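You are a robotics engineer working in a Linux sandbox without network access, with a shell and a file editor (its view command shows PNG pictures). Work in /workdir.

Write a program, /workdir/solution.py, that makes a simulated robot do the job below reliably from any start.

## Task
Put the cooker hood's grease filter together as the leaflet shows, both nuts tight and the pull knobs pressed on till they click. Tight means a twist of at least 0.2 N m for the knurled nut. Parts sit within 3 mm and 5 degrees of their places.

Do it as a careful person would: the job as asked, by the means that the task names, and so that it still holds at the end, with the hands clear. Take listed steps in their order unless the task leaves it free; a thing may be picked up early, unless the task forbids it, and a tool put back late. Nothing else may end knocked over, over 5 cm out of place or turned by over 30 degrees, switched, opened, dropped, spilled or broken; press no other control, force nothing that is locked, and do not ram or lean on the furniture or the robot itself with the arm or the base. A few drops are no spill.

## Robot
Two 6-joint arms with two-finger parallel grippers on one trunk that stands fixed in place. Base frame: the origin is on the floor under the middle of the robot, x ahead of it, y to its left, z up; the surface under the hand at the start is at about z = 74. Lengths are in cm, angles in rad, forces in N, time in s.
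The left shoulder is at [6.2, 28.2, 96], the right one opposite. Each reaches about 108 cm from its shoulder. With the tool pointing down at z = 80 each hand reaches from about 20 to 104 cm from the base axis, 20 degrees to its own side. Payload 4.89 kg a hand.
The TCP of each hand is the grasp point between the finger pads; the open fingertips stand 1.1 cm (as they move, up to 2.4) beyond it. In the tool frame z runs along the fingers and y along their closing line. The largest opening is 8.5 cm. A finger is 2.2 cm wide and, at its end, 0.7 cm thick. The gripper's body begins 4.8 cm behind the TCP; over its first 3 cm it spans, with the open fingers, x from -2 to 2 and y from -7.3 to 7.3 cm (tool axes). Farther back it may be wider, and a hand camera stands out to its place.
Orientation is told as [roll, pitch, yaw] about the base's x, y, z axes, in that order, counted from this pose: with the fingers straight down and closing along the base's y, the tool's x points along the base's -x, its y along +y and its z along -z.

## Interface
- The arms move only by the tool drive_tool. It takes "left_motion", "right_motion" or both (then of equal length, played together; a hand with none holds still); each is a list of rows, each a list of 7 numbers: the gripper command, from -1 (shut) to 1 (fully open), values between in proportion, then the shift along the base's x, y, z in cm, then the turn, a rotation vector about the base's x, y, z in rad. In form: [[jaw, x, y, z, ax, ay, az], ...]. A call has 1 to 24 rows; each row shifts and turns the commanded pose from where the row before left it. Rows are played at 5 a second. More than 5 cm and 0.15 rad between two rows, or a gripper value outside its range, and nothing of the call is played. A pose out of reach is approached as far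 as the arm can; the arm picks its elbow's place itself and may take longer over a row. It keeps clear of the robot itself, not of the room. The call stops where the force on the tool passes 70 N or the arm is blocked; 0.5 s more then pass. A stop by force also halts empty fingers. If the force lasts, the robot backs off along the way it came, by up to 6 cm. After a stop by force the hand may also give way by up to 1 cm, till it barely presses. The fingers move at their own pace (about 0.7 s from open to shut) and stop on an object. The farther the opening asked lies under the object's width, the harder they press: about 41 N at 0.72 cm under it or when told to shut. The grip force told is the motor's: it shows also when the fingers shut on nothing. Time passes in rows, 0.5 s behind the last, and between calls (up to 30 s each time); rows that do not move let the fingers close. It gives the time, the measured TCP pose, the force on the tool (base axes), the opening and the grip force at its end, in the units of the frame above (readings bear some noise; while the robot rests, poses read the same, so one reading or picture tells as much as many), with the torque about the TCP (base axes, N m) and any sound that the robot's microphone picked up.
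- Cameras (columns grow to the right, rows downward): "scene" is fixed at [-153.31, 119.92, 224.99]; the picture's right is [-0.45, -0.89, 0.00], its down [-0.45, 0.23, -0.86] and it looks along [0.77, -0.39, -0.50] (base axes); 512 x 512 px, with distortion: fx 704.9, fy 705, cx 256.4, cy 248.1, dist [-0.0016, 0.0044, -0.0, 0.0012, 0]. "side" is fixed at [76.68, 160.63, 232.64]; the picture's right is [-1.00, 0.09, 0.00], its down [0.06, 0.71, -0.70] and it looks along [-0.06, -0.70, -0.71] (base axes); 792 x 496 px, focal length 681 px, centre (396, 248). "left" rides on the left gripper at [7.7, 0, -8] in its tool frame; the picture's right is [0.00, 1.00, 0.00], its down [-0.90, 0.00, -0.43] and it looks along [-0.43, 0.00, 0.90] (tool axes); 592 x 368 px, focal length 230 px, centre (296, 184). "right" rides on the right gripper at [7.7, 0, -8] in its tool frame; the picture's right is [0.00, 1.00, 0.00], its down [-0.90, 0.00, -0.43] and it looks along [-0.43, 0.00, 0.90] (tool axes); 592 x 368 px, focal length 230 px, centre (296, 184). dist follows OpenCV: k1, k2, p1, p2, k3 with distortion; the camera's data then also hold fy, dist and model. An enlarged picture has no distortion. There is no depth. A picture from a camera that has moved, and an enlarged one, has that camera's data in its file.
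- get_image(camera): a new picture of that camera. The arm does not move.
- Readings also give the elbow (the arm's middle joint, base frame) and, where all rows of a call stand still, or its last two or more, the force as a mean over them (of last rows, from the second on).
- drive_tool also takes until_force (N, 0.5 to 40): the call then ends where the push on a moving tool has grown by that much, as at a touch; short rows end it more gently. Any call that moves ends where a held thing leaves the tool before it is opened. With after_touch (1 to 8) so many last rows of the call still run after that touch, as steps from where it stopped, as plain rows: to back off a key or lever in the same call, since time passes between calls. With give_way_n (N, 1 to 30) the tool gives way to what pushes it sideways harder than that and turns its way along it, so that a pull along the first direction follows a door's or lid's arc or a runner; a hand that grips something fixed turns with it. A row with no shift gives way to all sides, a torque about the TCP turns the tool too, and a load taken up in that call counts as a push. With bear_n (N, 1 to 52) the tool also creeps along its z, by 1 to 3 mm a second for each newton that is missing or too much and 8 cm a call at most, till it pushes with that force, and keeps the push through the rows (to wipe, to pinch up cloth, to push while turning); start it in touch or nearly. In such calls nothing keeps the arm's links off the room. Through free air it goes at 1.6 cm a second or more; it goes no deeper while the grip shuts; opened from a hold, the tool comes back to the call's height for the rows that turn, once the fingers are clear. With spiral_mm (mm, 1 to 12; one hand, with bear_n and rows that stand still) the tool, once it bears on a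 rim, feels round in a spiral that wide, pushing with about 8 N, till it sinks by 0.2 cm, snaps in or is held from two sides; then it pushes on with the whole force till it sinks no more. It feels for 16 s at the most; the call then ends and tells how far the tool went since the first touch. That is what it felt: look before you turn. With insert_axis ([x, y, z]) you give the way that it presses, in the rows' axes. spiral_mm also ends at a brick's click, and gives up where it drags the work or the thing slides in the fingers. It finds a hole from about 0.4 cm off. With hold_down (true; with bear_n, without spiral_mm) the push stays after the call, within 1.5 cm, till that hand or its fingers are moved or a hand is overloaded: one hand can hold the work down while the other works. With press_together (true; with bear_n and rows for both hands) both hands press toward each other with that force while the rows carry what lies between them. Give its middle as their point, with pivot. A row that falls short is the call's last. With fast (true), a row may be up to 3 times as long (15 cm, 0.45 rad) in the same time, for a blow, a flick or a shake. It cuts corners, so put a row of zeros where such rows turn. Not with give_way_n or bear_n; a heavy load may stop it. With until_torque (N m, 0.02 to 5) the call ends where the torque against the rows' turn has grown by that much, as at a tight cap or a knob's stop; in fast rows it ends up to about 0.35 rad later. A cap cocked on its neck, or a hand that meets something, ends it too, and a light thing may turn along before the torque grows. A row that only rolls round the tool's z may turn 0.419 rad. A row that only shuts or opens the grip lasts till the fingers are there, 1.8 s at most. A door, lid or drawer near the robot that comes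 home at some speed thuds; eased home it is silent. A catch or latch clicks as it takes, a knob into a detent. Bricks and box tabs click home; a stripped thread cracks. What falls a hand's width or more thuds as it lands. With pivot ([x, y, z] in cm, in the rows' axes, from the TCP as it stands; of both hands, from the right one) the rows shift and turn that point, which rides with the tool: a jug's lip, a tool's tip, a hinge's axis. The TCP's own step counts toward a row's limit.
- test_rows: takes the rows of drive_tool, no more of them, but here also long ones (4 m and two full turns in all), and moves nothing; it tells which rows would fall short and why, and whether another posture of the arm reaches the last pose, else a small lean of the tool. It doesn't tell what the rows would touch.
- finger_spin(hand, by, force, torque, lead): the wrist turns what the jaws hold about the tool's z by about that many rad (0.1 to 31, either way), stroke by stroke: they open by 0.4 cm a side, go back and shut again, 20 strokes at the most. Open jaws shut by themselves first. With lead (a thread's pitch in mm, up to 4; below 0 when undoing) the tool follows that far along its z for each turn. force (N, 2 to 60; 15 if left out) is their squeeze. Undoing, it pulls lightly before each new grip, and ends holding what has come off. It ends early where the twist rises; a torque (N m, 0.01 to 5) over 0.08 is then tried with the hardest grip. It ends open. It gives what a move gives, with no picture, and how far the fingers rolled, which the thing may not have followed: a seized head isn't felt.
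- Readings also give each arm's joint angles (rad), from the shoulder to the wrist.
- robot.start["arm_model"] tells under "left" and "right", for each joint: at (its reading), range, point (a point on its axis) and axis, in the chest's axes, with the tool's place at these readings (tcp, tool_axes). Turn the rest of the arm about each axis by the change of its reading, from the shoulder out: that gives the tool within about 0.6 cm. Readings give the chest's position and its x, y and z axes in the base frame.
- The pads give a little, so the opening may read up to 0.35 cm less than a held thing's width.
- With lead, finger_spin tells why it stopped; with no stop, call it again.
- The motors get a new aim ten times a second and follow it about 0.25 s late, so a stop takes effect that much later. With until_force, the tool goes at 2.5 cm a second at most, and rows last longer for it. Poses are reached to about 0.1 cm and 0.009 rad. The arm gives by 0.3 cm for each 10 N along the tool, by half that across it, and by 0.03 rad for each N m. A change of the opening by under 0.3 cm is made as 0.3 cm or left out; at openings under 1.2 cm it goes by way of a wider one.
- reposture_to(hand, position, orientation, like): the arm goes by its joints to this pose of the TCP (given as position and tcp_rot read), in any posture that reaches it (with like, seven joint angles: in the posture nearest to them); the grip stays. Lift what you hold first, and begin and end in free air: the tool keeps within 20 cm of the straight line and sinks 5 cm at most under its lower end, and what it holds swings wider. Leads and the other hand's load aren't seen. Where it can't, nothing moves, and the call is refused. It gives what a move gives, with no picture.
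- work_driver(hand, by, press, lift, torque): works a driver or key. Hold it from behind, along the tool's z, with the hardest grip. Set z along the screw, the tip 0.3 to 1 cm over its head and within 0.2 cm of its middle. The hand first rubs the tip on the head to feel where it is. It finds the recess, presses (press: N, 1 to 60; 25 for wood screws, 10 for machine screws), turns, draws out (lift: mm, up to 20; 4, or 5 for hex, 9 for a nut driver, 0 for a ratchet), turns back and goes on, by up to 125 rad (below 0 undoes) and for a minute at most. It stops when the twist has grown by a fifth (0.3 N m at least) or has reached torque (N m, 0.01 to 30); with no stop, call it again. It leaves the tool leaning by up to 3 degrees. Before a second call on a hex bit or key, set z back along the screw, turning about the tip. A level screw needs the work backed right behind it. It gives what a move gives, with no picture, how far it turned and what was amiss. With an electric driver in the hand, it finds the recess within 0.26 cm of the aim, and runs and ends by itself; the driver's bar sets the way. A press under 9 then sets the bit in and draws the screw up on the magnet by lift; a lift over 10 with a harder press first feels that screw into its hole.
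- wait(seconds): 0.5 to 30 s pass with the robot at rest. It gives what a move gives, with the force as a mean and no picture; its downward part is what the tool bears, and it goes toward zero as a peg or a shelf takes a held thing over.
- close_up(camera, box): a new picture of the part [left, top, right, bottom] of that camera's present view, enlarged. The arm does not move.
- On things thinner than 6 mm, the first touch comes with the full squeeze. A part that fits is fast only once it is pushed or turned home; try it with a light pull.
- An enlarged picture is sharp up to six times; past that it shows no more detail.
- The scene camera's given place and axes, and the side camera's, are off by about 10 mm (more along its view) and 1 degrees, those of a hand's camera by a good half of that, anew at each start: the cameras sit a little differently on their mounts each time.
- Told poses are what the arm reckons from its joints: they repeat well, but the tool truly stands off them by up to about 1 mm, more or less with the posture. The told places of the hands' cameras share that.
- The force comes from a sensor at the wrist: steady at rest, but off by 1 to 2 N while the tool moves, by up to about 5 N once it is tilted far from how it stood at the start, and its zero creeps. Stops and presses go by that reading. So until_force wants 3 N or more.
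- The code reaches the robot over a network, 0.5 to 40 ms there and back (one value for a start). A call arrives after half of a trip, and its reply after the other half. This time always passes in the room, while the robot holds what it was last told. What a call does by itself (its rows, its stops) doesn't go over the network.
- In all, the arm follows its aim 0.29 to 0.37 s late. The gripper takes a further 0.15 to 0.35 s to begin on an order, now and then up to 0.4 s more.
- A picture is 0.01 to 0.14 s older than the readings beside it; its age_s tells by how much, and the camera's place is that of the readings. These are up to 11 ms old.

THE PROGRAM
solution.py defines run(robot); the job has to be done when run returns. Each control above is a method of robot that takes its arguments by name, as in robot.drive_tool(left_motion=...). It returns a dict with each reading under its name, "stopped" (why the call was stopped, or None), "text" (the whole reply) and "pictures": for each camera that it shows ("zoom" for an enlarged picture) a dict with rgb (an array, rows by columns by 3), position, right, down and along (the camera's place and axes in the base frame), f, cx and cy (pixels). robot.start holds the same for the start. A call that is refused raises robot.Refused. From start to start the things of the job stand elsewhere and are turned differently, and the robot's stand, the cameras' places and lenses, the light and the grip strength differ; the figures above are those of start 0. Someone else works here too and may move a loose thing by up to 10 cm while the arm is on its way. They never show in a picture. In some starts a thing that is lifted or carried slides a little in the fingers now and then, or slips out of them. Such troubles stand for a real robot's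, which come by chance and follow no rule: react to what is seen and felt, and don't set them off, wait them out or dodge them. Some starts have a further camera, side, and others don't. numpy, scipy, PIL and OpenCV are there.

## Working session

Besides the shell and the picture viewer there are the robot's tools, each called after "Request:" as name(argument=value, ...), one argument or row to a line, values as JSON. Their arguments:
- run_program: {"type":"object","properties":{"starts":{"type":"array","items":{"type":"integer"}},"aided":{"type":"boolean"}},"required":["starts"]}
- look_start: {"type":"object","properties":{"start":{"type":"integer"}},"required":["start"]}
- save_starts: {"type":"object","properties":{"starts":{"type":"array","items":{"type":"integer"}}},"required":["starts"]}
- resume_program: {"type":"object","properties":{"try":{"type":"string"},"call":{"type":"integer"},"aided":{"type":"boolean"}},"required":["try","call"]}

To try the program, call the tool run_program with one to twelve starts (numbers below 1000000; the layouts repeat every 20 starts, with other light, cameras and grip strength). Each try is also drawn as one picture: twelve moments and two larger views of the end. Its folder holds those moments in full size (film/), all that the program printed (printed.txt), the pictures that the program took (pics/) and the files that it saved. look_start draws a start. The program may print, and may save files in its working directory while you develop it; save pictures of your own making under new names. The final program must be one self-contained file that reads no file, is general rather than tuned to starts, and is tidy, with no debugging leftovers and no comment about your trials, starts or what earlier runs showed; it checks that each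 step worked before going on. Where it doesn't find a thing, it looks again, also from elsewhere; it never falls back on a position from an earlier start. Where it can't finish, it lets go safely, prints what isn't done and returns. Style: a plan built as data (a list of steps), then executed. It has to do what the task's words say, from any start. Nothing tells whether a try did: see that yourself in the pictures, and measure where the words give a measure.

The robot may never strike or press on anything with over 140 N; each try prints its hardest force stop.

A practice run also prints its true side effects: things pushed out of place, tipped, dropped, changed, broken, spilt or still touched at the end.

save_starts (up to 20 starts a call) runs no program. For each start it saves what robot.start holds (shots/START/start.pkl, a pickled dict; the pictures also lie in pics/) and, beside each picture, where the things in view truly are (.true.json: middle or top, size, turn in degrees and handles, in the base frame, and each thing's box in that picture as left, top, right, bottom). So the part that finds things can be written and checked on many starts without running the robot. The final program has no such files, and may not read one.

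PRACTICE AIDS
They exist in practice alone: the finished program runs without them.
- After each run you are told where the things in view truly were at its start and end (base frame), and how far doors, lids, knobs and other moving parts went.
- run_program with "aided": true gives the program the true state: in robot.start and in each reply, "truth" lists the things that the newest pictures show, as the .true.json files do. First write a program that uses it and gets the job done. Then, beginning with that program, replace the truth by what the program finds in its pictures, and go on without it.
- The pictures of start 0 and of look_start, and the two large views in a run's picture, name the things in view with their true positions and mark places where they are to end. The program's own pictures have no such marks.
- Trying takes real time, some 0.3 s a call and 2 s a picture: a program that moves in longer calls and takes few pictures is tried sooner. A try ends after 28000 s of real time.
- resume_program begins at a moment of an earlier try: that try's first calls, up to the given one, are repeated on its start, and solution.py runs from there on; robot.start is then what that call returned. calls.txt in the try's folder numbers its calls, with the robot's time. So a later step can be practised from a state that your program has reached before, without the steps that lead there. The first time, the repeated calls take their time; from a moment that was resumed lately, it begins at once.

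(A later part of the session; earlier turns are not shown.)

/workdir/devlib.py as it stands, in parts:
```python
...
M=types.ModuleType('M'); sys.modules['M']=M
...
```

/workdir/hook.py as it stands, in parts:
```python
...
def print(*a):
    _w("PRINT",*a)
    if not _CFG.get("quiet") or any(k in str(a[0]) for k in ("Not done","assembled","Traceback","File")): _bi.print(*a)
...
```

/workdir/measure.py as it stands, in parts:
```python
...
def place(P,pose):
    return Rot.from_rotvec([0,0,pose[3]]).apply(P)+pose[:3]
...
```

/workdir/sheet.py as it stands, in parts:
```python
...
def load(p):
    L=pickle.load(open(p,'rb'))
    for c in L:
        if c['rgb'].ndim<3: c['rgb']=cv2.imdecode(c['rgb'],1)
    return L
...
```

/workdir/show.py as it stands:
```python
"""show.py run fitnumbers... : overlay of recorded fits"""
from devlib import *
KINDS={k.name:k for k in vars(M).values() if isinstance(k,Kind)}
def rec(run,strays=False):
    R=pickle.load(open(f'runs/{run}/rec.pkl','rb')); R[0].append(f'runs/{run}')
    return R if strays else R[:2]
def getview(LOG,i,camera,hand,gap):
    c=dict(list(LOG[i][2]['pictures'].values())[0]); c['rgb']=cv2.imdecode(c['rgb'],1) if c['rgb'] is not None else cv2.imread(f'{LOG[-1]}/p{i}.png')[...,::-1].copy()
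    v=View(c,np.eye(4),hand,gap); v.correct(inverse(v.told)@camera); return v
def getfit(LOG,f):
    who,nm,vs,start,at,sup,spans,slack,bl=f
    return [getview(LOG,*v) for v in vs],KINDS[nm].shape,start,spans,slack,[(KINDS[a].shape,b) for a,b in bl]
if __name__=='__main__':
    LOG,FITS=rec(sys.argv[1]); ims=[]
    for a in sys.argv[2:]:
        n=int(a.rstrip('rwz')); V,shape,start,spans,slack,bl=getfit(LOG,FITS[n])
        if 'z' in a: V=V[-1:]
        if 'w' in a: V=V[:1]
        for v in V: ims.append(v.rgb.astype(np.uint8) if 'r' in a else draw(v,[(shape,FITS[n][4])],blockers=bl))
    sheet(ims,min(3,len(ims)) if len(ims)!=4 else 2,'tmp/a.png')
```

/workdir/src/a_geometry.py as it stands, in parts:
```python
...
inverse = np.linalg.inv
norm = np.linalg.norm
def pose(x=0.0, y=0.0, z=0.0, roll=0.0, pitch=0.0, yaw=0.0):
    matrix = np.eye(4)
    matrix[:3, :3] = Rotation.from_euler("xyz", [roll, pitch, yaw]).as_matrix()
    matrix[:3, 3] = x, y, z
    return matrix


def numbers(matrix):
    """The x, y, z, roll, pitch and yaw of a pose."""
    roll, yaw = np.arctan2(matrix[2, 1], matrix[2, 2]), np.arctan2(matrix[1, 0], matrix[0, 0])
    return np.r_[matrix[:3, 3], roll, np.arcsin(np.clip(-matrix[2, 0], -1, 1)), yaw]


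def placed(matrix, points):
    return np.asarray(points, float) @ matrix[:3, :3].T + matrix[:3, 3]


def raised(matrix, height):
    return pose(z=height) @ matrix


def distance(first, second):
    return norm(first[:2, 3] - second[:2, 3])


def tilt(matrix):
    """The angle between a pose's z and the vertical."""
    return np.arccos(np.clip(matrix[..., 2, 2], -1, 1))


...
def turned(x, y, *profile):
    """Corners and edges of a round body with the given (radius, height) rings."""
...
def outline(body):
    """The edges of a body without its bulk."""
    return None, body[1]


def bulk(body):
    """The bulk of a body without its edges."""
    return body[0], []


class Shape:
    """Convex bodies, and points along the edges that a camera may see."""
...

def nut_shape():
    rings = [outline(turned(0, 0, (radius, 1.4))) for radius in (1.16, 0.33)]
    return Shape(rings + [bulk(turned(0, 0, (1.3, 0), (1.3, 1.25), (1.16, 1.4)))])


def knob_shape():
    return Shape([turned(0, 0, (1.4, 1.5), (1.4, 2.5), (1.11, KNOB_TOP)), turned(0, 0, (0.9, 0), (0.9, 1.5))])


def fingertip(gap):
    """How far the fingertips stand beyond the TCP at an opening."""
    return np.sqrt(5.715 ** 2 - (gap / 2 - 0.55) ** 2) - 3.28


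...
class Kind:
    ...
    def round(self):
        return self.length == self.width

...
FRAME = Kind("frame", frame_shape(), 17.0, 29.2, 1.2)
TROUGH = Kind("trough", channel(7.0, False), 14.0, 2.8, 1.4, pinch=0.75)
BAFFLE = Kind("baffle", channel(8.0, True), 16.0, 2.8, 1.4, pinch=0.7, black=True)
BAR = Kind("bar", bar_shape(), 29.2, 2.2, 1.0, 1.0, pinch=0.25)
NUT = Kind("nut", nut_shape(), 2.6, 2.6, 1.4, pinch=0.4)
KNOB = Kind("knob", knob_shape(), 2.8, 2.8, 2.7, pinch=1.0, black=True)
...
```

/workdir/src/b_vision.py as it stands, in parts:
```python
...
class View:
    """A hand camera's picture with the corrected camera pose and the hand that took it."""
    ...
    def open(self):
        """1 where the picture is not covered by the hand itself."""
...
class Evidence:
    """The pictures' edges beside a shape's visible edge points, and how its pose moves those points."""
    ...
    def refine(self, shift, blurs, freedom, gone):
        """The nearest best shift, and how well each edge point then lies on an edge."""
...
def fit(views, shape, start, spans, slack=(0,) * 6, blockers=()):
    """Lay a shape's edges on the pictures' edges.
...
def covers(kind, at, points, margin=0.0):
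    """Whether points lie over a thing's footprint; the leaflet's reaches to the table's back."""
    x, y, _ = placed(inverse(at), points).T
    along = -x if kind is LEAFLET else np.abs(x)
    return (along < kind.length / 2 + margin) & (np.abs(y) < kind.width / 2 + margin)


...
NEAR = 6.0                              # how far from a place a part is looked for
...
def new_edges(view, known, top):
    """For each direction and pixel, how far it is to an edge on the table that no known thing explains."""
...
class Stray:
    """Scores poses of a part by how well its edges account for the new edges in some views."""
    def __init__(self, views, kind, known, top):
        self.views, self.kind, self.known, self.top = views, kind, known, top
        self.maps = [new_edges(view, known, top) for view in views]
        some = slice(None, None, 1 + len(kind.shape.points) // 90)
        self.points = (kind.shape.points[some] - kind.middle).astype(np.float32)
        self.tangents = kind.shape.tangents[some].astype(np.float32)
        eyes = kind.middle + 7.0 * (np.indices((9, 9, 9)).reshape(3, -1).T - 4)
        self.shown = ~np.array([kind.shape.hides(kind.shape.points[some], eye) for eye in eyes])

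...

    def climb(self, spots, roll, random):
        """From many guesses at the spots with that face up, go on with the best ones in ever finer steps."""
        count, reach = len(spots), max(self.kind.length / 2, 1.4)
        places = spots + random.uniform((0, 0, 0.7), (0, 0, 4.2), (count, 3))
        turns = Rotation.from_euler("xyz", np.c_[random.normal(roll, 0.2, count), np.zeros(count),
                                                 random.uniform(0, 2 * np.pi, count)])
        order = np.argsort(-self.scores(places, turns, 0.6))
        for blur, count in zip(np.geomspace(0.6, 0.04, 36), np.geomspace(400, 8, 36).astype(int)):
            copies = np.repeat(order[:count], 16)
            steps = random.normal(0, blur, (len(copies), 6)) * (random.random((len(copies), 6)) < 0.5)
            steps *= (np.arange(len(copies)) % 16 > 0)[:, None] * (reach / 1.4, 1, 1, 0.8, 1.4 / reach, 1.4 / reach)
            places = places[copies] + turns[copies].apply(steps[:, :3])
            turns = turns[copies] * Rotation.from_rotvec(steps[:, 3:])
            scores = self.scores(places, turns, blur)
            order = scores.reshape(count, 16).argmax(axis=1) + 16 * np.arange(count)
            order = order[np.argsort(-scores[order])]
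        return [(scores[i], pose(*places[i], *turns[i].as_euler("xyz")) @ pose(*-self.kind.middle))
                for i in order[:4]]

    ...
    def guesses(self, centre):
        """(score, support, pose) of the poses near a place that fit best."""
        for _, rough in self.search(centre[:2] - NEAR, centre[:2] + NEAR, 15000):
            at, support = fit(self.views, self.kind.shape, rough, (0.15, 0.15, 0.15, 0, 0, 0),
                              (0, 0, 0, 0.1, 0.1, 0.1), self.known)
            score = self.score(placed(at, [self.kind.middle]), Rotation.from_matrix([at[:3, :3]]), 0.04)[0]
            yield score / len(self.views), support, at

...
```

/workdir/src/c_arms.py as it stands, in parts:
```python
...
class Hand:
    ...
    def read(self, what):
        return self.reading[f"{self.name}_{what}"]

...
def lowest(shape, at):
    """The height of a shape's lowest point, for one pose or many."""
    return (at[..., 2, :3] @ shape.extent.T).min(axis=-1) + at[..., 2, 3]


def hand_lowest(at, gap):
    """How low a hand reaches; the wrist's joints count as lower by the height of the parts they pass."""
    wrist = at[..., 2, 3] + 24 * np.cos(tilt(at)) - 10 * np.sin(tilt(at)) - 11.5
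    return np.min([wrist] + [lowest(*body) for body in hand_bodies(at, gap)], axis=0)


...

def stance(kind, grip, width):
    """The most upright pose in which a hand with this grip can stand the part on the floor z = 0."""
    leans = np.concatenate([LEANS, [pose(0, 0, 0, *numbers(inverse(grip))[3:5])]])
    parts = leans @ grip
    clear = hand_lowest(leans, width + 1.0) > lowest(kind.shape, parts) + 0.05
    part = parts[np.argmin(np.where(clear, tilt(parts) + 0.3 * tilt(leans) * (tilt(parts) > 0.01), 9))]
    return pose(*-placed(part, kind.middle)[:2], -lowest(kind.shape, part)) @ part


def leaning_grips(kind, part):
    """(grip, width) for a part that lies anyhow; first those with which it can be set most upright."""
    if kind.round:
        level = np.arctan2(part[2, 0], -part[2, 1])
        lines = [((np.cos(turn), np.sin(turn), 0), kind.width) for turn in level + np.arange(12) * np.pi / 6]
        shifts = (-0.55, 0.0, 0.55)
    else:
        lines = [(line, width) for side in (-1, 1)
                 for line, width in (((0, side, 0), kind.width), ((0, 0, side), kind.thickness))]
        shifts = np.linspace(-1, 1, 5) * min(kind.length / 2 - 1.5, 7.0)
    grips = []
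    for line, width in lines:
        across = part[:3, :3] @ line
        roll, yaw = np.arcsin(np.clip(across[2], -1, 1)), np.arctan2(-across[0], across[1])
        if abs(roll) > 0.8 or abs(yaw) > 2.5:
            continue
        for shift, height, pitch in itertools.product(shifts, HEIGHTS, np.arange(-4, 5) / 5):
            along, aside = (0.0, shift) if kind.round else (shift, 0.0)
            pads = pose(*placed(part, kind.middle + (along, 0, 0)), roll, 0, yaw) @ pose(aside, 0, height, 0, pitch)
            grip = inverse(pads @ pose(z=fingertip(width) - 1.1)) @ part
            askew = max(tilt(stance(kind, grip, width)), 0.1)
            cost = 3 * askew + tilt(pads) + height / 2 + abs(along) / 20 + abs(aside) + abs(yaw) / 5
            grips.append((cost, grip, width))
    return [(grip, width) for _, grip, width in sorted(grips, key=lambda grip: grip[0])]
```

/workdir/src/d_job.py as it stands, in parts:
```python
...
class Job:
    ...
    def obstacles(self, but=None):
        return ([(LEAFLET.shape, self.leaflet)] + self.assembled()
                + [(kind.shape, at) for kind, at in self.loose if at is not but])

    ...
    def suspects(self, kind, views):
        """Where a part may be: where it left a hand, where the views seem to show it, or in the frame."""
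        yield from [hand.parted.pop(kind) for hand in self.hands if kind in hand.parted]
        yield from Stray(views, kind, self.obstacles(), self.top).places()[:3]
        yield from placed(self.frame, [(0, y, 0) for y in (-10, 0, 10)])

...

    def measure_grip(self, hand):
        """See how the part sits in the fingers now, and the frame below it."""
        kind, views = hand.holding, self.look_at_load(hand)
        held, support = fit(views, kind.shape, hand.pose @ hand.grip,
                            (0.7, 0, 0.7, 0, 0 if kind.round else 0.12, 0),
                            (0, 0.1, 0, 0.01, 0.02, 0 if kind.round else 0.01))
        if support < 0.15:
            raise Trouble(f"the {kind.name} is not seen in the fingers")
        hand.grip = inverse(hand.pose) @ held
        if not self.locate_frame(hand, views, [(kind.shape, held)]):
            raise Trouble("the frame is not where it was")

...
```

View /workdir/start0/pics/000_scene.png

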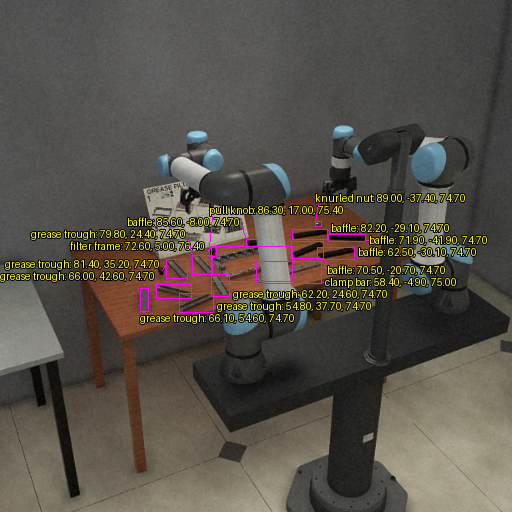

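```bash
cd /workdir && grep -n "thud" runs/018_start15/dev.txt | cut -c1-200 | head; grep -n "pinpoint nut.*None" runs/018_start15/dev.txt | head -3 | cut -c1-100; grep -c "take_stock nut" runs/018_start15/dev.txt; grep -n "take_stock nut" runs/018_start15/dev.txt | cut -c1-130 | sed -n '1,3p;$p'; grep -n "^STEP" runs/018_start15/dev.txt
```

```text
127:121 t=176 play<open_to<release<_tumble r [61.4, -13.39, 89.18] [-0.012, -1.299, 1.583] gap 3.99 F [0.8, -1.6, 0.4] M [-0.21, -0.21, 0.06]  {'heard': 'thud'} 
222:214 t=283 play<open_to<release<_tumble r [63.06, -10.49, 86.54] [0.0, 1.201, -0.793] gap 4.03 F [2.2, -1.8, 0.2] M [0.01, -0.04, 0.07]  {'heard': 'thud'} 
8200:8131 t=11553 play<open_to<let_go<take_stock l [44.06, 47.99, 105.71] [0.002, 0.002, 0.001] gap 3.04 F [0.4, -3.7, 1.9] M [0.52, 0.08, 0.07]  {'heard': 'thud, thud, thud', 'stops so far': '1, the 
5727:STRAY#121 pinpoint nut 6 views 6s None [[0.145, 0.205], [-0.042, 0.011], [-0.048, 0.046]]
5831:STRAY#124 pinpoint nut 6 views 6s None [[0.277, 0.25], [0.241, 0.268], [0.247, 0.241]]
6101:STRAY#130 pinpoint nut 6 views 6s None [[0.289, 0.242], [0.283, 0.241], [0.255, 0.259]]
25
181:   fit#51 take_stock nut sup 0.60 d [-0.006, -0.04, 0.0, 0.0, -0.0, 0.0] at [83.001, -28.448, 73.991, 0.0, -0.0, 0.0]
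276:   fit#79 take_stock nut sup 0.59 d [0.004, 0.005, 0.0, 0.0, -0.0, 0.0] at [83.005, -28.443, 73.991, 0.0, -0.0, 0.0]
364:   fit#108 take_stock nut sup 0.60 d [0.008, -0.01, 0.0, 0.0, -0.0, 0.0] at [83.013, -28.453, 73.991, 0.0, -0.0, 0.0]
6152:   fit#1979 take_stock nut sup 0.60 d [0.002, 0.012, 0.0, 0.0, -0.0, 0.0] at [83.001, -28.435, 73.991, 0.0, -0.0, 0.0]
117:STEP nut [0.4, -1.3, 1] 111
209:STEP nut [-0.6, 1.2, 1] 201
1750:STEP trough ['drag'] 1725
4166:STEP bar [0, 1.0, 0] 4125
6306:STEP nut [-0.6, 1.0, 1] 6252
8186:STEP bar [0, -1.3, 0] 8117
```

```bash
cd /workdir && sed -n '8168,8200p' runs/018_start15/dev.txt | grep -v "test\|fit#" | cut -c1-185 | tail -14; sed -n '6306,8200p' runs/018_start15/dev.txt | grep -E "pinpoint|PRINT" | cut -c1-110 | tail -9
```

```text
PRINT nut: the fingers did not close on the nut
PRINT nut [-0.6, 1.0, 1] False
STEP bar [0, -1.3, 0] 8117
8118 t=11521 play<move<rise<park l [50.91, 20.87, 105.65] [-0.222, -0.002, -1.044] gap 2.08 F [0.4, -3.8, 1.3] M [0.56, 0.05, -0.07]  {'stops so far': '1, the hardest at 108 N'} 
8119 t=11524 play<move<park<use l [44.05, 48.01, 105.72] [0.004, 0.002, -0.007] gap 2.08 F [0.8, -3.5, 1.4] M [0.51, 0.12, 0.05]  {'stops so far': '1, the hardest at 108 N'} 
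8121 t=11526 play<open_to<_tumble<_scenario r [44.0, -48.06, 106.1] [0.002, 0.002, 0.0] gap 3.89 F [0.2, 0.4, -3.9] M [-0.16, -0.07, 0.08]  {'stops so far': '1, the hardest at 108 N'} 
8122 t=11531 play<move<travel<_tumble r [57.62, -6.68, 80.69] [-0.002, 0.003, 1.559] gap 3.89 F [0.8, 0.4, -2.5] M [-0.16, -0.01, 0.1]  {'stops so far': '1, the hardest at 108 N'} 
8123 t=11534 play<feel<_tumble<_scenario r [57.66, -6.7, 76.6] [-0.002, 0.003, 1.559] gap 3.89 F [1.4, 0.5, -3.3] M [-0.16, 0.11, 0.1]  {'stops so far': '1, the hardest at 108 N'} 
8124 t=11536 play<open_to<close_on<_tumble r [57.65, -6.7, 76.59] [-0.002, 0.002, 1.559] gap 2.21 F [0.6, -0.2, -2.5] M [0.17, 0.12, 0.19]  {'stops so far': '1, the hardest at 108 N'} 
8125 t=11538 play<move<_tumble<_scenario r [57.62, -6.74, 79.59] [-0.002, 0.003, 1.559] gap 2.21 F [1.5, 0.9, -5.7] M [-0.23, 0.09, 0.07]  {'stops so far': '1, the hardest at 108 N'} 
8128 t=11547 play<move<travel<_tumble r [82.02, -41.55, 89.1] [-1.295, 0.004, 1.567] gap 2.21 F [-0.3, 0.7, -1.6] M [-0.32, -0.16, -0.15]  {'stops so far': '1, the hardest at 108 N'} 
8129 t=11549 play<open_to<release<_tumble r [82.02, -41.55, 89.1] [-1.295, 0.004, 1.567] gap 3.72 F [-0.6, 0.2, -0.5] M [-0.3, -0.28, -0.08]  {'stops so far': '1, the hardest at 108 N'}
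8130 t=11551 play<move<release<_tumble r [77.67, -41.48, 90.31] [-1.295, 0.004, 1.567] gap 3.72 F [-0.5, -0.1, -0.6] M [-0.27, -0.29, -0.06]  {'stops so far': '1, the hardest at 108 N'}
8131 t=11553 play<open_to<let_go<take_stock l [44.06, 47.99, 105.71] [0.002, 0.002, 0.001] gap 3.04 F [0.4, -3.7, 1.9] M [0.52, 0.08, 0.07]  {'heard': 'thud, thud, thud', 'stops so far'
STRAY#177 pinpoint nut 6 views 6s [63.92, 5.91, 73.9, 0.17, -0.16, 2.36] [[0.281, 0.271], [0.28, 0.258], [0.27
STRAY#179 pinpoint nut 6 views 5s [55.87, 18.1, 73.83, -0.11, -0.21, -2.58] [[0.272, 0.27], [0.269, 0.254], [0
STRAY#180 pinpoint nut 6 views 5s [63.96, 5.99, 73.87, 0.19, -0.14, 2.33] [[0.265, 0.277], [0.267, 0.258], [0.
PRINT nut: the fingers did not close on the nut
STRAY#181 pinpoint nut 6 views 5s [64.0, 6.04, 73.8, -0.18, 0.12, -1.16] [[0.283, 0.257], [0.276, 0.242], [0.2
STRAY#183 pinpoint nut 6 views 5s [55.73, 17.98, 73.89, 0.14, 0.21, 0.57] [[0.266, 0.279], [0.257, 0.278], [0.
STRAY#184 pinpoint nut 6 views 5s [63.89, 6.0, 73.85, 0.2, 0.09, 1.09] [[0.281, 0.254], [0.267, 0.25], [0.249,
PRINT nut: the fingers did not close on the nut
PRINT nut [-0.6, 1.0, 1] False
```

```bash
cd /workdir && cat > t13.py <<'EOF'
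from show import *
LOG,FITS,ST=rec('018_start15',True)
name,kind,vs,known,args,res=ST[3]
V=[getview(LOG,*v) for v in vs]; c=placed(res,NUT.middle)
def ring(r,z): return Shape([M.outline(turned(0,0,(r,z))),bulk(turned(0,0,(0.1,0.7),(0.1,0.8)))])
# hole first: gives the centre and the height of the collar's face
best=max((fit(V,ring(r,0),pose(c[0],c[1],75.4,np.pi),(0.4,0.4,0.4,0,0,0))+(r,) for r in (0.3,0.33,0.36)),key=lambda x:x[1]); print(numbers(best[0]),best[1:])
at=best[0]
for name,rs,zs in (('collar',np.arange(.7,.92,.02),np.arange(-.04,.45,.04)),('knurl',np.arange(1.18,1.36,.02),np.arange(.3,1.4,.05))):
    T=np.array([[ (lambda e:e.refine(np.zeros(6),[0.025],np.array([1e-4,0,0,0,0,0]),0)[1].mean())(Evidence(V,ring(r,z),at,0.1,[])) for r in rs] for z in zs])
    print(name); 
    for z,row in zip(zs,T): print('%.2f r=%.2f %.2f'%(z,rs[row.argmax()],row.max()),end=' | ')
    print()
EOF
python3 t13.py
```

```text
[59.051 -5.069 75.515  3.142 -0.     0.   ] (np.float64(0.7444703336673801), 0.3)
collar
-0.04 r=0.80 0.70 | 0.00 r=0.80 0.70 | 0.04 r=0.80 0.59 | 0.08 r=0.82 0.46 | 0.12 r=0.86 0.44 | 0.16 r=0.84 0.47 | 0.20 r=0.84 0.49 | 0.24 r=0.82 0.48 | 0.28 r=0.82 0.44 | 0.32 r=0.80 0.38 | 0.36 r=0.78 0.32 | 0.40 r=0.78 0.30 | 0.44 r=0.76 0.28 | 
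knurl
0.30 r=1.28 0.39 | 0.35 r=1.30 0.54 | 0.40 r=1.30 0.69 | 0.45 r=1.30 0.66 | 0.50 r=1.30 0.53 | 0.55 r=1.30 0.41 | 0.60 r=1.28 0.32 | 0.65 r=1.30 0.27 | 0.70 r=1.30 0.23 | 0.75 r=1.32 0.22 | 0.80 r=1.18 0.23 | 0.85 r=1.18 0.22 | 0.90 r=1.36 0.21 | 0.95 r=1.36 0.24 | 1.00 r=1.36 0.26 | 1.05 r=1.36 0.27 | 1.10 r=1.34 0.28 | 1.15 r=1.34 0.28 | 1.20 r=1.32 0.28 | 1.25 r=1.30 0.27 | 1.30 r=1.30 0.28 | 1.35 r=1.28 0.28 | 
```

```bash
cd /workdir && cat > t14.py <<'EOF'
from show import *
import dataclasses
def variant(rings):
    return Shape([M.outline(turned(0,0,r)) for r in rings]+[bulk(turned(0,0,(0.8,0),(0.8,0.3))),bulk(turned(0,0,(0.8,0.25),(1.3,0.42),(1.3,1.25),(1.16,1.4)))])
base=[(0.33,0),(0.8,0),(1.3,0.42),(1.16,1.4),(0.33,1.4)]
SH={'old':NUT.shape,'A':variant(base),'B':variant(base+[(1.3,1.25)]),'C':variant(base+[(1.3,1.25),(0.8,0.25)])}
if sys.argv[1]=='fits':
    import collections; R=collections.defaultdict(list)
    for run in ('015_start11','015_start14','015_start16','015_start17','016_start6','016_start10'):
        LOG,FITS=rec(run)
        for f in [f for f in FITS if f[1]=='nut' and f[0] in('sight','measure_grip','check')]:
            V,shape,start,spans,slack,bl=getfit(LOG,f)
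            for k,sh in SH.items():
                at,sup=fit(V,sh,start,spans,slack,bl); R[f[0],k].append(np.r_[sup,numbers(inverse(f[4])@at)[:3]])
    for k in sorted(R): a=np.array(R[k]); print(k,len(a),'sup min %.2f med %.2f'%(a[:,0].min(),np.median(a[:,0])),'mean',a[:,1:].mean(0),'max',np.abs(a[:,1:]).max(0))
else:
    for run,ns in (('018_start15',(0,1,3,7)),('018_start3',(6,7)),('016_start10',(34,))):
        LOG,FITS,ST=rec(run,True)
        for n in ns:
            name,kind,vs,known,args,res=ST[n]; V=[getview(LOG,*v) for v in vs]; K=[(KINDS[a].shape,b) for a,b in known]
            top=type('T',(),dict(height=74.0,inside=lambda s,p:np.full(len(p),9.)))()
            for k in 'ABC':
                G=sorted(Stray(V,dataclasses.replace(NUT,shape=SH[k]),K,top).guesses(args[0]),key=lambda g:-g[0]*g[1])
                other=[g for g in G if g[2][:3,2]@G[0][2][:3,2]<0.9][:1]
                print(run,n,k,placed(G[0][2],NUT.middle),'tilt %.2f'%tilt(G[0][2]),np.array(G[0][:2]),[np.array(g[:2]) for g in other],flush=True)
EOF
(python3 t14.py fits > tmp/o1.txt 2>&1 &) ; python3 t14.py strays; sleep 5; cat tmp/o1.txt
```

```text
018_start15 0 A [61.347 -8.803 74.789] tilt 0.00 [0.231 0.606] [array([0.104, 0.233])]
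018_start15 0 B [61.331 -8.809 74.798] tilt 0.02 [0.276 0.519] [array([0.091, 0.219])]
018_start15 0 C [61.331 -8.809 74.799] tilt 0.02 [0.233 0.514] [array([0.052, 0.172])]
018_start15 1 A [58.128 -5.184 75.498] tilt 2.40 [0.301 0.546] []
018_start15 1 B [58.128 -5.183 75.493] tilt 2.40 [0.272 0.525] []
018_start15 1 C [58.128 -5.181 75.484] tilt 2.40 [0.276 0.501] []
018_start15 3 A [59.052 -5.07  74.824] tilt 3.14 [0.438 0.639] []
018_start15 3 B [59.054 -5.068 74.82 ] tilt 3.14 [0.349 0.604] [array([0.177, 0.365])]
018_start15 3 C [59.056 -5.067 74.813] tilt 3.13 [0.359 0.624] []
018_start15 7 A [64.119  6.004 74.685] tilt 3.13 [0.426 0.585] []
018_start15 7 B [64.12   6.008 74.684] tilt 3.13 [0.335 0.525] []
018_start15 7 C [64.122  6.007 74.68 ] tilt 3.13 [0.347 0.54 ] []
018_start3 6 A [53.982 -6.426 75.484] tilt 1.54 [0.123 0.493] []
018_start3 6 B [53.986 -6.426 75.482] tilt 1.55 [0.145 0.439] []
018_start3 6 C [53.99  -6.425 75.483] tilt 1.55 [0.122 0.393] []
018_start3 7 A [56.361 -6.206 74.879] tilt 3.14 [0.434 0.684] []
018_start3 7 B [56.359 -6.204 74.877] tilt 3.14 [0.349 0.629] []
018_start3 7 C [56.362 -6.203 74.868] tilt 3.14 [0.344 0.628] []
016_start10 34 A [67.816  4.264 75.65 ] tilt 2.49 [0.104 0.327] [array([0.012, 0.28 ])]
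016_start10 34 B [67.802  4.092 75.423] tilt 0.65 [0.275 0.626] [array([0.103, 0.368])]
016_start10 34 C [67.364  4.006 75.584] tilt 1.61 [0.024 0.203] [array([0.021, 0.198])]
('check', 'A') 12 sup min 0.57 med 0.70 mean [-0.     0.     0.003] max [0.    0.    0.005]
('check', 'B') 12 sup min 0.54 med 0.61 mean [-0.     0.     0.012] max [0.   0.   0.02]
('check', 'C') 12 sup min 0.54 med 0.61 mean [-0.     0.     0.012] max [0.   0.   0.02]
('check', 'old') 12 sup min 0.62 med 0.74 mean [-0.  0. -0.] max [0. 0. 0.]
('measure_grip', 'A') 12 sup min 0.58 med 0.67 mean [ 0.007  0.002 -0.008] max [0.029 0.007 0.032]
('measure_grip', 'B') 12 sup min 0.56 med 0.64 mean [ 0.013  0.001 -0.013] max [0.04  0.009 0.055]
('measure_grip', 'C') 12 sup min 0.56 med 0.64 mean [ 0.013  0.001 -0.013] max [0.04  0.009 0.055]
('measure_grip', 'old') 12 sup min 0.59 med 0.67 mean [ 0. -0. -0.] max [0. 0. 0.]
('sight', 'A') 30 sup min 0.39 med 0.64 mean [-0.001 -0.001  0.   ] max [0.014 0.017 0.   ]
('sight', 'B') 30 sup min 0.43 med 0.57 mean [-0.002 -0.001  0.   ] max [0.02  0.009 0.   ]
('sight', 'C') 30 sup min 0.43 med 0.57 mean [-0.002 -0.001  0.   ] max [0.02  0.009 0.   ]
('sight', 'old') 30 sup min 0.45 med 0.72 mean [-0. -0.  0.] max [0. 0. 0.]
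```

```bash
cd /workdir && python3 - <<'EOF'
def between(path, start, end, new):
    s=open(path).read(); i=s.index(start); j=s.index(end,i); open(path,'w').write(s[:i]+new+s[j:])
between('src/a_geometry.py',"def nut_shape():","def knob_shape():",'''def nut_shape():
    rings = [(0.33, 0), (0.8, 0), (1.3, 0.42), (1.3, 1.25), (1.16, 1.4), (0.33, 1.4)]
    bodies = [turned(0, 0, (0.8, 0), (0.8, 0.3)), turned(0, 0, (0.8, 0.25), *rings[2:5])]
    return Shape([outline(turned(0, 0, *rings))] + [bulk(body) for body in bodies])


''')
EOF
cat > mkcases.py <<'EOF'
from show import *
cases=[]
for d in sorted(glob.glob('runs/01[678]_start*')):
    run=d[5:]; LOG,FITS,ST=rec(run,True); seen=[]
    for n,(name,kind,vs,known,args,res) in enumerate(ST):
        if name!='pinpoint' or len(vs)<4: continue
        c=np.array(args[0],float) if res is None else placed(res,KINDS[kind].middle)
        if any(k==kind and norm(c[:2]-o[:2])<2.5 for k,o in seen): continue
        fr=[b for a,b in known if a=='frame'][0]
        flat=res is not None and tilt(res)<0.1 and res[2,3]<74.3 and kind!='nut'
        if flat and n%4: continue
        if res is None and not(run=='016_start9' and n==19) and not covers(FRAME,fr,c,6): continue
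        if run.startswith('018') and len(seen)>6: continue
        seen.append((kind,c))
        V=[getview(LOG,*v) for v in vs]
        for v in V: v.rgb=v.rgb.astype(np.uint8)
        cases.append(dict(id=f'{run}:{n}',kind=kind,views=[(cv2.imencode('.png',v.rgb)[1],v.camera,v.f,v.centre,v.hand,v.gap) for v in V],known=known,centre=c,old=res))
pickle.dump(cases,open('tmp/cases.pkl','wb')); import collections; print(len(cases),collections.Counter(c['kind'] for c in cases),sum(c['old'] is None for c in cases))
EOF
python3 mkcases.py
cat > bench.py <<'EOF'
"""bench.py tag part/of : pinpoint on recorded cases -> tmp/bench_tag_part.pkl"""
from show import *
cv2.setNumThreads(1)
class Top:
    height=74.0
    def inside(s,p): return np.full(p.shape[:-1],9.)
def views(c):
    V=[]
    for png,cam,f,cen,hand,gap in c['views']:
        V.append(View(dict(right=cam[:3,0],down=cam[:3,1],along=cam[:3,2],position=cam[:3,3],rgb=cv2.imdecode(png,1),f=f,cx=cen[0]+.5,cy=cen[1]+.5),np.eye(4),hand,gap))
    return V
CASES=pickle.load(open('tmp/cases.pkl','rb'))
if __name__=='__main__':
    tag,part,of=sys.argv[1],int(sys.argv[2]),int(sys.argv[3]); out={}
    for i,c in list(enumerate(CASES))[part::of]:
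        t=time.process_time(); S=Stray(views(c),KINDS[c['kind']],[(KINDS[a].shape,b) for a,b in c['known']],Top())
        off=np.random.default_rng(i+1000*len(tag)).uniform(-3.5,3.5,3)*(1,1,0)
        out[c['id']]=sorted(S.guesses(c['centre']+off),key=lambda g:-g[0]*g[1]),time.process_time()-t
    pickle.dump(out,open(f'tmp/bench_{tag}_{part}.pkl','wb'))
EOF
cat > rep.py <<'EOF'
from bench import *
R={}
for f in glob.glob('tmp/bench_*_?.pkl'): R.setdefault(f[10:-6],{}).update(pickle.load(open(f,'rb')))
def same(k,a,b): return norm(placed(a,k.middle)-placed(b,k.middle))<0.35 and a[:3,2]@b[:3,2]>0.985 and (k.round or abs(a[:3,0]@b[:3,0])>0.999)
for tag in sys.argv[1:]:
    bad=0; lo=[]
    for c in CASES:
        k=KINDS[c['kind']]; best=max((R[t][c['id']][0][0] for t in R if c['id'] in R[t]),key=lambda g:g[0]*g[1]); g=R[tag][c['id']][0][0]
        there=best[1]>0.3 and best[0]>0.05
        if (there and not same(k,g[2],best[2])) or not there:
            bad+=there; print(' MISS' if there else ' none',c['id'],c['kind'],np.array(g[:2]),'best',np.array(best[:2]),'tilt %.2f %.2f'%(tilt(g[2]),tilt(best[2])),'d %.1f'%norm(placed(g[2],k.middle)-placed(best[2],k.middle)))
        else: lo.append(g[:2])
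    lo=np.array(lo); print(tag,'misses',bad,'of',len(CASES),'time %.1f'%np.mean([r[1] for r in R[tag].values()]),'lowest scores',np.sort(lo[:,0])[:4],'supports',np.sort(lo[:,1])[:4])
EOF
export OMP_NUM_THREADS=1 OPENBLAS_NUM_THREADS=1; (python3 bench.py a 0 2 &) ; time python3 bench.py a 1 2; sleep 20; python3 rep.py a
```

```text
76 Counter({'trough': 28, 'nut': 20, 'baffle': 12, 'knob': 9, 'bar': 7}) 2
 none 016_start10:21 nut [0.098 0.289] best [0.098 0.289] tilt 3.13 3.13 d 0.0
 none 016_start10:32 nut [0.111 0.289] best [0.111 0.289] tilt 3.13 3.13 d 0.0
 none 016_start6:33 nut [0.084 0.227] best [0.084 0.227] tilt 3.10 3.10 d 0.0
 none 017_start12:2 knob [-0.05   0.128] best [-0.05   0.128] tilt 0.87 0.87 d 0.0
 none 017_start12:10 nut [0.114 0.288] best [0.114 0.288] tilt 3.13 3.13 d 0.0
 none 018_start15:0 nut [0.098 0.241] best [0.098 0.241] tilt 3.12 3.12 d 0.0
 none 018_start18:0 nut [0.079 0.192] best [0.079 0.192] tilt 3.06 3.06 d 0.0
 none 018_start18:1 nut [0.09  0.215] best [0.09  0.215] tilt 3.12 3.12 d 0.0
 none 018_start18:4 bar [0.159 0.293] best [0.159 0.293] tilt 2.24 2.24 d 0.0
 none 018_start18:61 nut [0.081 0.203] best [0.081 0.203] tilt 3.09 3.09 d 0.0
 none 018_start3:0 nut [0.117 0.293] best [0.117 0.293] tilt 3.12 3.12 d 0.0
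 none 018_start3:1 nut [0.108 0.29 ] best [0.108 0.29 ] tilt 3.11 3.11 d 0.0
a misses 0 of 76 time 8.2 lowest scores [0.081 0.088 0.101 0.107] supports [0.312 0.407 0.432 0.434]
real	5m13.120s
user	5m10.719s
sys	0m0.468s
```

```bash
cd /workdir && python3 - <<'EOF'
s=open('src/b_vision.py').read(); i=s.index("    def climb(self, spots")
s=s[:i]+'''    def climb(self, places, turns, blur, keep):
        """Go on with the best of many guesses in ever finer steps; returns the last few (score, pose)."""
        reach = max(self.kind.length / 2, 1.4) / 1.4
        order = np.argsort(-self.scores(places, turns, blur))
        for blur, count in zip(np.geomspace(blur, 0.04, 32), np.geomspace(keep, 6, 32).astype(int)):
            copies = np.repeat(order[:count], 16)
            size = blur * np.array([reach, 1, 1, 0.8, 1 / reach, 1 / reach])
            steps = self.random.normal(0, size, (len(copies), 6)) * self.random.integers(0, 2, (len(copies), 6))
            steps[::16] = 0
            places = places[copies] + turns[copies].apply(steps[:, :3])
            turns = turns[copies] * Rotation.from_rotvec(steps[:, 3:])
            scores = self.scores(places, turns, blur)
            order = scores.reshape(count, 16).argmax(axis=1) + 16 * np.arange(count)
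            order = order[np.argsort(-scores[order])]
        return [(scores[i], pose(*places[i], *turns[i].as_euler("xyz")) @ pose(*-self.kind.middle))
                for i in order[:3]]

    def search(self, low, high, count):
        """Poses of the part at distinct places on the table between two corners, the likeliest first."""
        places = self.random.uniform((*low, self.top.height + 0.7), (*high, self.top.height + 4.2), (count, 3))
        found, distinct = [], []
        for roll in (0, np.pi / 2, np.pi):
            angles = self.random.uniform((roll - 0.5, 0), (roll + 0.5, 2 * np.pi), (count, 2))
            found += self.climb(places, Rotation.from_euler("xz", angles), 0.6, 400)
        for score, at in sorted(found, key=lambda one: -one[0]):
            if score > 0 and self.top.inside(at[:3, 3]) > 0 and all(distance(at, one) > 3 for one in distinct):
                distinct.append(at)
        return distinct

    def guesses(self, rough):
        """(score, support, pose) of the best fits about a rough pose, with each face up."""
        kind, count = self.kind, 1500
        places = self.random.normal(placed(rough, kind.middle), 0.25, (count, 3))
        for roll in np.arange(4) * np.pi / 2:
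            angles = self.random.uniform((0, roll - 0.8), (2 * np.pi * kind.round, roll + 0.8), (count, 2))
            turns = Rotation.from_matrix(rough[:3, :3]) * Rotation.from_euler("ZX", angles)
            for _, start in self.climb(places, turns, 0.2, 80)[:2]:
                at, support = fit(self.views, kind.shape, start, (0.15, 0.15, 0.15, 0, 0, 0),
                                  (0, 0, 0, 0.1, 0.1, 0.1), self.known)
                score = self.score(placed(at, [kind.middle]), Rotation.from_matrix([at[:3, :3]]), 0.04)[0]
                yield score / len(self.views), support, at

    def pinpoint(self, place):
        """The part's pose near a place, or None if the views do not show it there."""
        guesses = [guess for rough in self.search(place[:2] - NEAR, place[:2] + NEAR, 20000)[:2]
                   for guess in self.guesses(rough)]
        good = [(score * support, at) for score, support, at in guesses if score > 0.05 and support > 0.25]
        return max(good, key=lambda guess: guess[0])[1] if good else None
'''
s=s.replace('''        self.maps = [new_edges(view, known, top) for view in views]
''','''        self.maps = [new_edges(view, known, top) for view in views]
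        self.random = np.random.default_rng(int(views[0].rgb.sum()))
''')
open('src/b_vision.py','w').write(s)
s=open('src/d_job.py').read()
s=s.replace('''        yield from Stray(views, kind, self.obstacles(), self.top).places()[:3]
''','''        for at in Stray(views, kind, self.obstacles(), self.top).search(self.top.low, self.top.high, 80000)[:3]:
            yield placed(at, kind.middle)
''')
open('src/d_job.py','w').write(s)
s=open('bench.py').read()
s=s.replace("out[c['id']]=sorted(S.guesses(c['centre']+off),key=lambda g:-g[0]*g[1])","p=(c['centre']+off)[:2]; out[c['id']]=sorted([g for r in S.search(p-NEAR,p+NEAR,20000)[:2] for g in S.guesses(r)]+[(0,0,np.eye(4))],key=lambda g:-g[0]*g[1])")
open('bench.py','w').write(s)
EOF
export OMP_NUM_THREADS=1 OPENBLAS_NUM_THREADS=1; (python3 bench.py b 0 2 &) ; time python3 bench.py b 1 2; sleep 25; python3 rep.py b
```

```text
 none 017_start12:2 knob [0 0] best [0 0] tilt 0.00 0.00 d 0.0
 none 018_start18:4 bar [0.16  0.292] best [0.16  0.292] tilt 2.24 2.24 d 0.0
b misses 0 of 76 time 8.7 lowest scores [0.088 0.094 0.109 0.112] supports [0.396 0.429 0.435 0.437]
real	5m39.025s
user	5m36.790s
sys	0m0.427s
```

```bash
cd /workdir && cat > neg.py <<'EOF'
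from bench import *
R={}
for f in glob.glob('tmp/bench_b_?.pkl'): R.update(pickle.load(open(f,'rb')))
part=int(sys.argv[1]); n=0
for i,c in enumerate(CASES):
    fr=[b for a,b in c['known'] if a=='frame'][0]
    if not covers(FRAME,fr,c['centre']) : continue
    n+=1
    if n%2!=part: continue
    K=[(KINDS[a].shape,b) for a,b in c['known']]+[(KINDS[c['kind']].shape,R[c['id']][0][0][2])]
    for kind in {c['kind'],'knob' if n%4<2 else 'nut'}:
        S=Stray(views(c),KINDS[kind],K,Top()); p=c['centre'][:2]
        G=sorted([g for r in S.search(p-NEAR,p+NEAR,20000)[:2] for g in S.guesses(r)]+[(0,0,np.eye(4))],key=lambda g:-g[0]*g[1])
        if G[0][0]>0.02: print(c['id'],kind,np.array(G[0][:2]),flush=True)
print(n)
EOF
export OMP_NUM_THREADS=1 OPENBLAS_NUM_THREADS=1; (python3 neg.py 0 > tmp/o1.txt &) ; time python3 neg.py 1; sleep 25; cat tmp/o1.txt
```

```text
28
016_start13:29 nut [0.031 0.181]
016_start9:3 nut [0.03  0.182]
28
real	3m1.386s
user	2m59.943s
sys	0m0.339s
```

```bash
cd /workdir && python3 - <<'EOF'
def sub(path, old, new, count=1):
    s=open(path).read(); assert s.count(old)>=1, old[:60]; open(path,'w').write(s.replace(old,new,count))
C,D='src/c_arms.py','src/d_job.py'
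sub(C,'''def stance(kind''','''def awkwardness(kind, part):
    """How far a part is from lying flat; a long one should rather roll over than fall from one end."""
    return tilt(part) + 0.07 * (kind.length - kind.width) * np.abs(part[..., 2, 0])


def stance(kind''')
sub(C,"np.where(clear, tilt(parts) + 0.3 * tilt(leans) * (tilt(parts) > 0.01), 9)","np.where(clear, awkwardness(kind, parts) + 0.1 * tilt(leans) * (tilt(parts) > 0.01), 9)")
sub(C,"askew = max(tilt(stance(kind, grip, width)), 0.1)","askew = max(awkwardness(kind, stance(kind, grip, width)), 0.1)")
EOF
cat > t9.py <<'EOF'
from devlib import *
def rest(kind,roll): p=pose(roll=roll); return raised(p,-lowest(kind.shape,p))
for kind,roll in ((NUT,3.14),(NUT,1.57),(NUT,.76),(KNOB,3.14),(KNOB,1.57),(KNOB,1.25),(BAR,1.57),(BAR,2.24),(TROUGH,1.57),(TROUGH,3.14),(BAFFLE,1.57),(BAFFLE,3.14)):
    part=rest(kind,roll); t=time.time(); G=leaning_grips(kind,part); t=time.time()-t; n=0
    for grip,w in G:
        g=part@inverse(grip)
        if hand_lowest(g,w+0.45)>0.1:
            st=stance(kind,grip,w); m=placed(grip,kind.middle)
            print(kind.name,roll,'w',w,'grasp rp',numbers(g)[3:5].round(2),'mid beyond tips',(m[[0,2]]*(1,-1)-(0,fingertip(w))).round(2),'-> tilt %.2f pitch %.2f'%(tilt(st),numbers(st)[4]),'hand',numbers(st@inverse(grip))[3:5].round(2),'%.1fs'%t); break
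EOF
python3 t9.py
```

```text
nut 3.14 w 2.6 grasp rp [-0.  -0.6] mid beyond tips [-0.56 -0.27] -> tilt 1.74 pitch 1.40 hand [-0.   0.8] 0.5s
nut 1.57 w 2.6 grasp rp [ 0.  -0.4] mid beyond tips [ 0.39 -0.61] -> tilt 0.37 pitch 0.00 hand [-0.   0.8] 0.3s
nut 0.76 w 2.6 grasp rp [0. 0.] mid beyond tips [0.  0.2] -> tilt 0.00 pitch 0.00 hand [-0.    0.76] 0.6s
knob 3.14 w 2.8 grasp rp [-0.  -0.6] mid beyond tips [-0.56 -0.27] -> tilt 1.74 pitch 1.40 hand [-0.   0.8] 0.5s
knob 1.57 w 2.8 grasp rp [ 0.  -0.8] mid beyond tips [-0.22 -0.89] -> tilt 0.00 pitch 0.00 hand [-0.    0.77] 0.3s
knob 1.25 w 2.8 grasp rp [ 0.  -0.4] mid beyond tips [-0.12 -0.82] -> tilt 0.05 pitch 0.00 hand [-0.   0.8] 0.3s
bar 1.57 w 1.0 grasp rp [-0. -0.] mid beyond tips [0.  0.2] -> tilt 0.77 pitch 0.00 hand [-0.8  0. ] 0.1s
bar 2.24 w 1.0 grasp rp [ 0.67 -0.  ] mid beyond tips [0.  0.2] -> tilt 0.77 pitch 0.00 hand [-0.8  0. ] 0.1s
trough 1.57 w 1.4 grasp rp [-0. -0.] mid beyond tips [ 0.  -0.8] -> tilt 0.78 pitch -0.10 hand [-0.8 -0.1] 0.1s
trough 3.14 w 2.8 grasp rp [-0.  -0.8] mid beyond tips [3.11 3.54] -> tilt 1.20 pitch 1.13 hand [0.5 1.1] 0.1s
baffle 1.57 w 1.4 grasp rp [-0. -0.] mid beyond tips [ 0.  -0.8] -> tilt 0.78 pitch -0.10 hand [-0.8 -0.1] 0.1s
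baffle 3.14 w 2.8 grasp rp [-0.  -0.8] mid beyond tips [3.81 4.26] -> tilt 1.12 pitch 1.09 hand [-0.4  1.2] 0.1s
```

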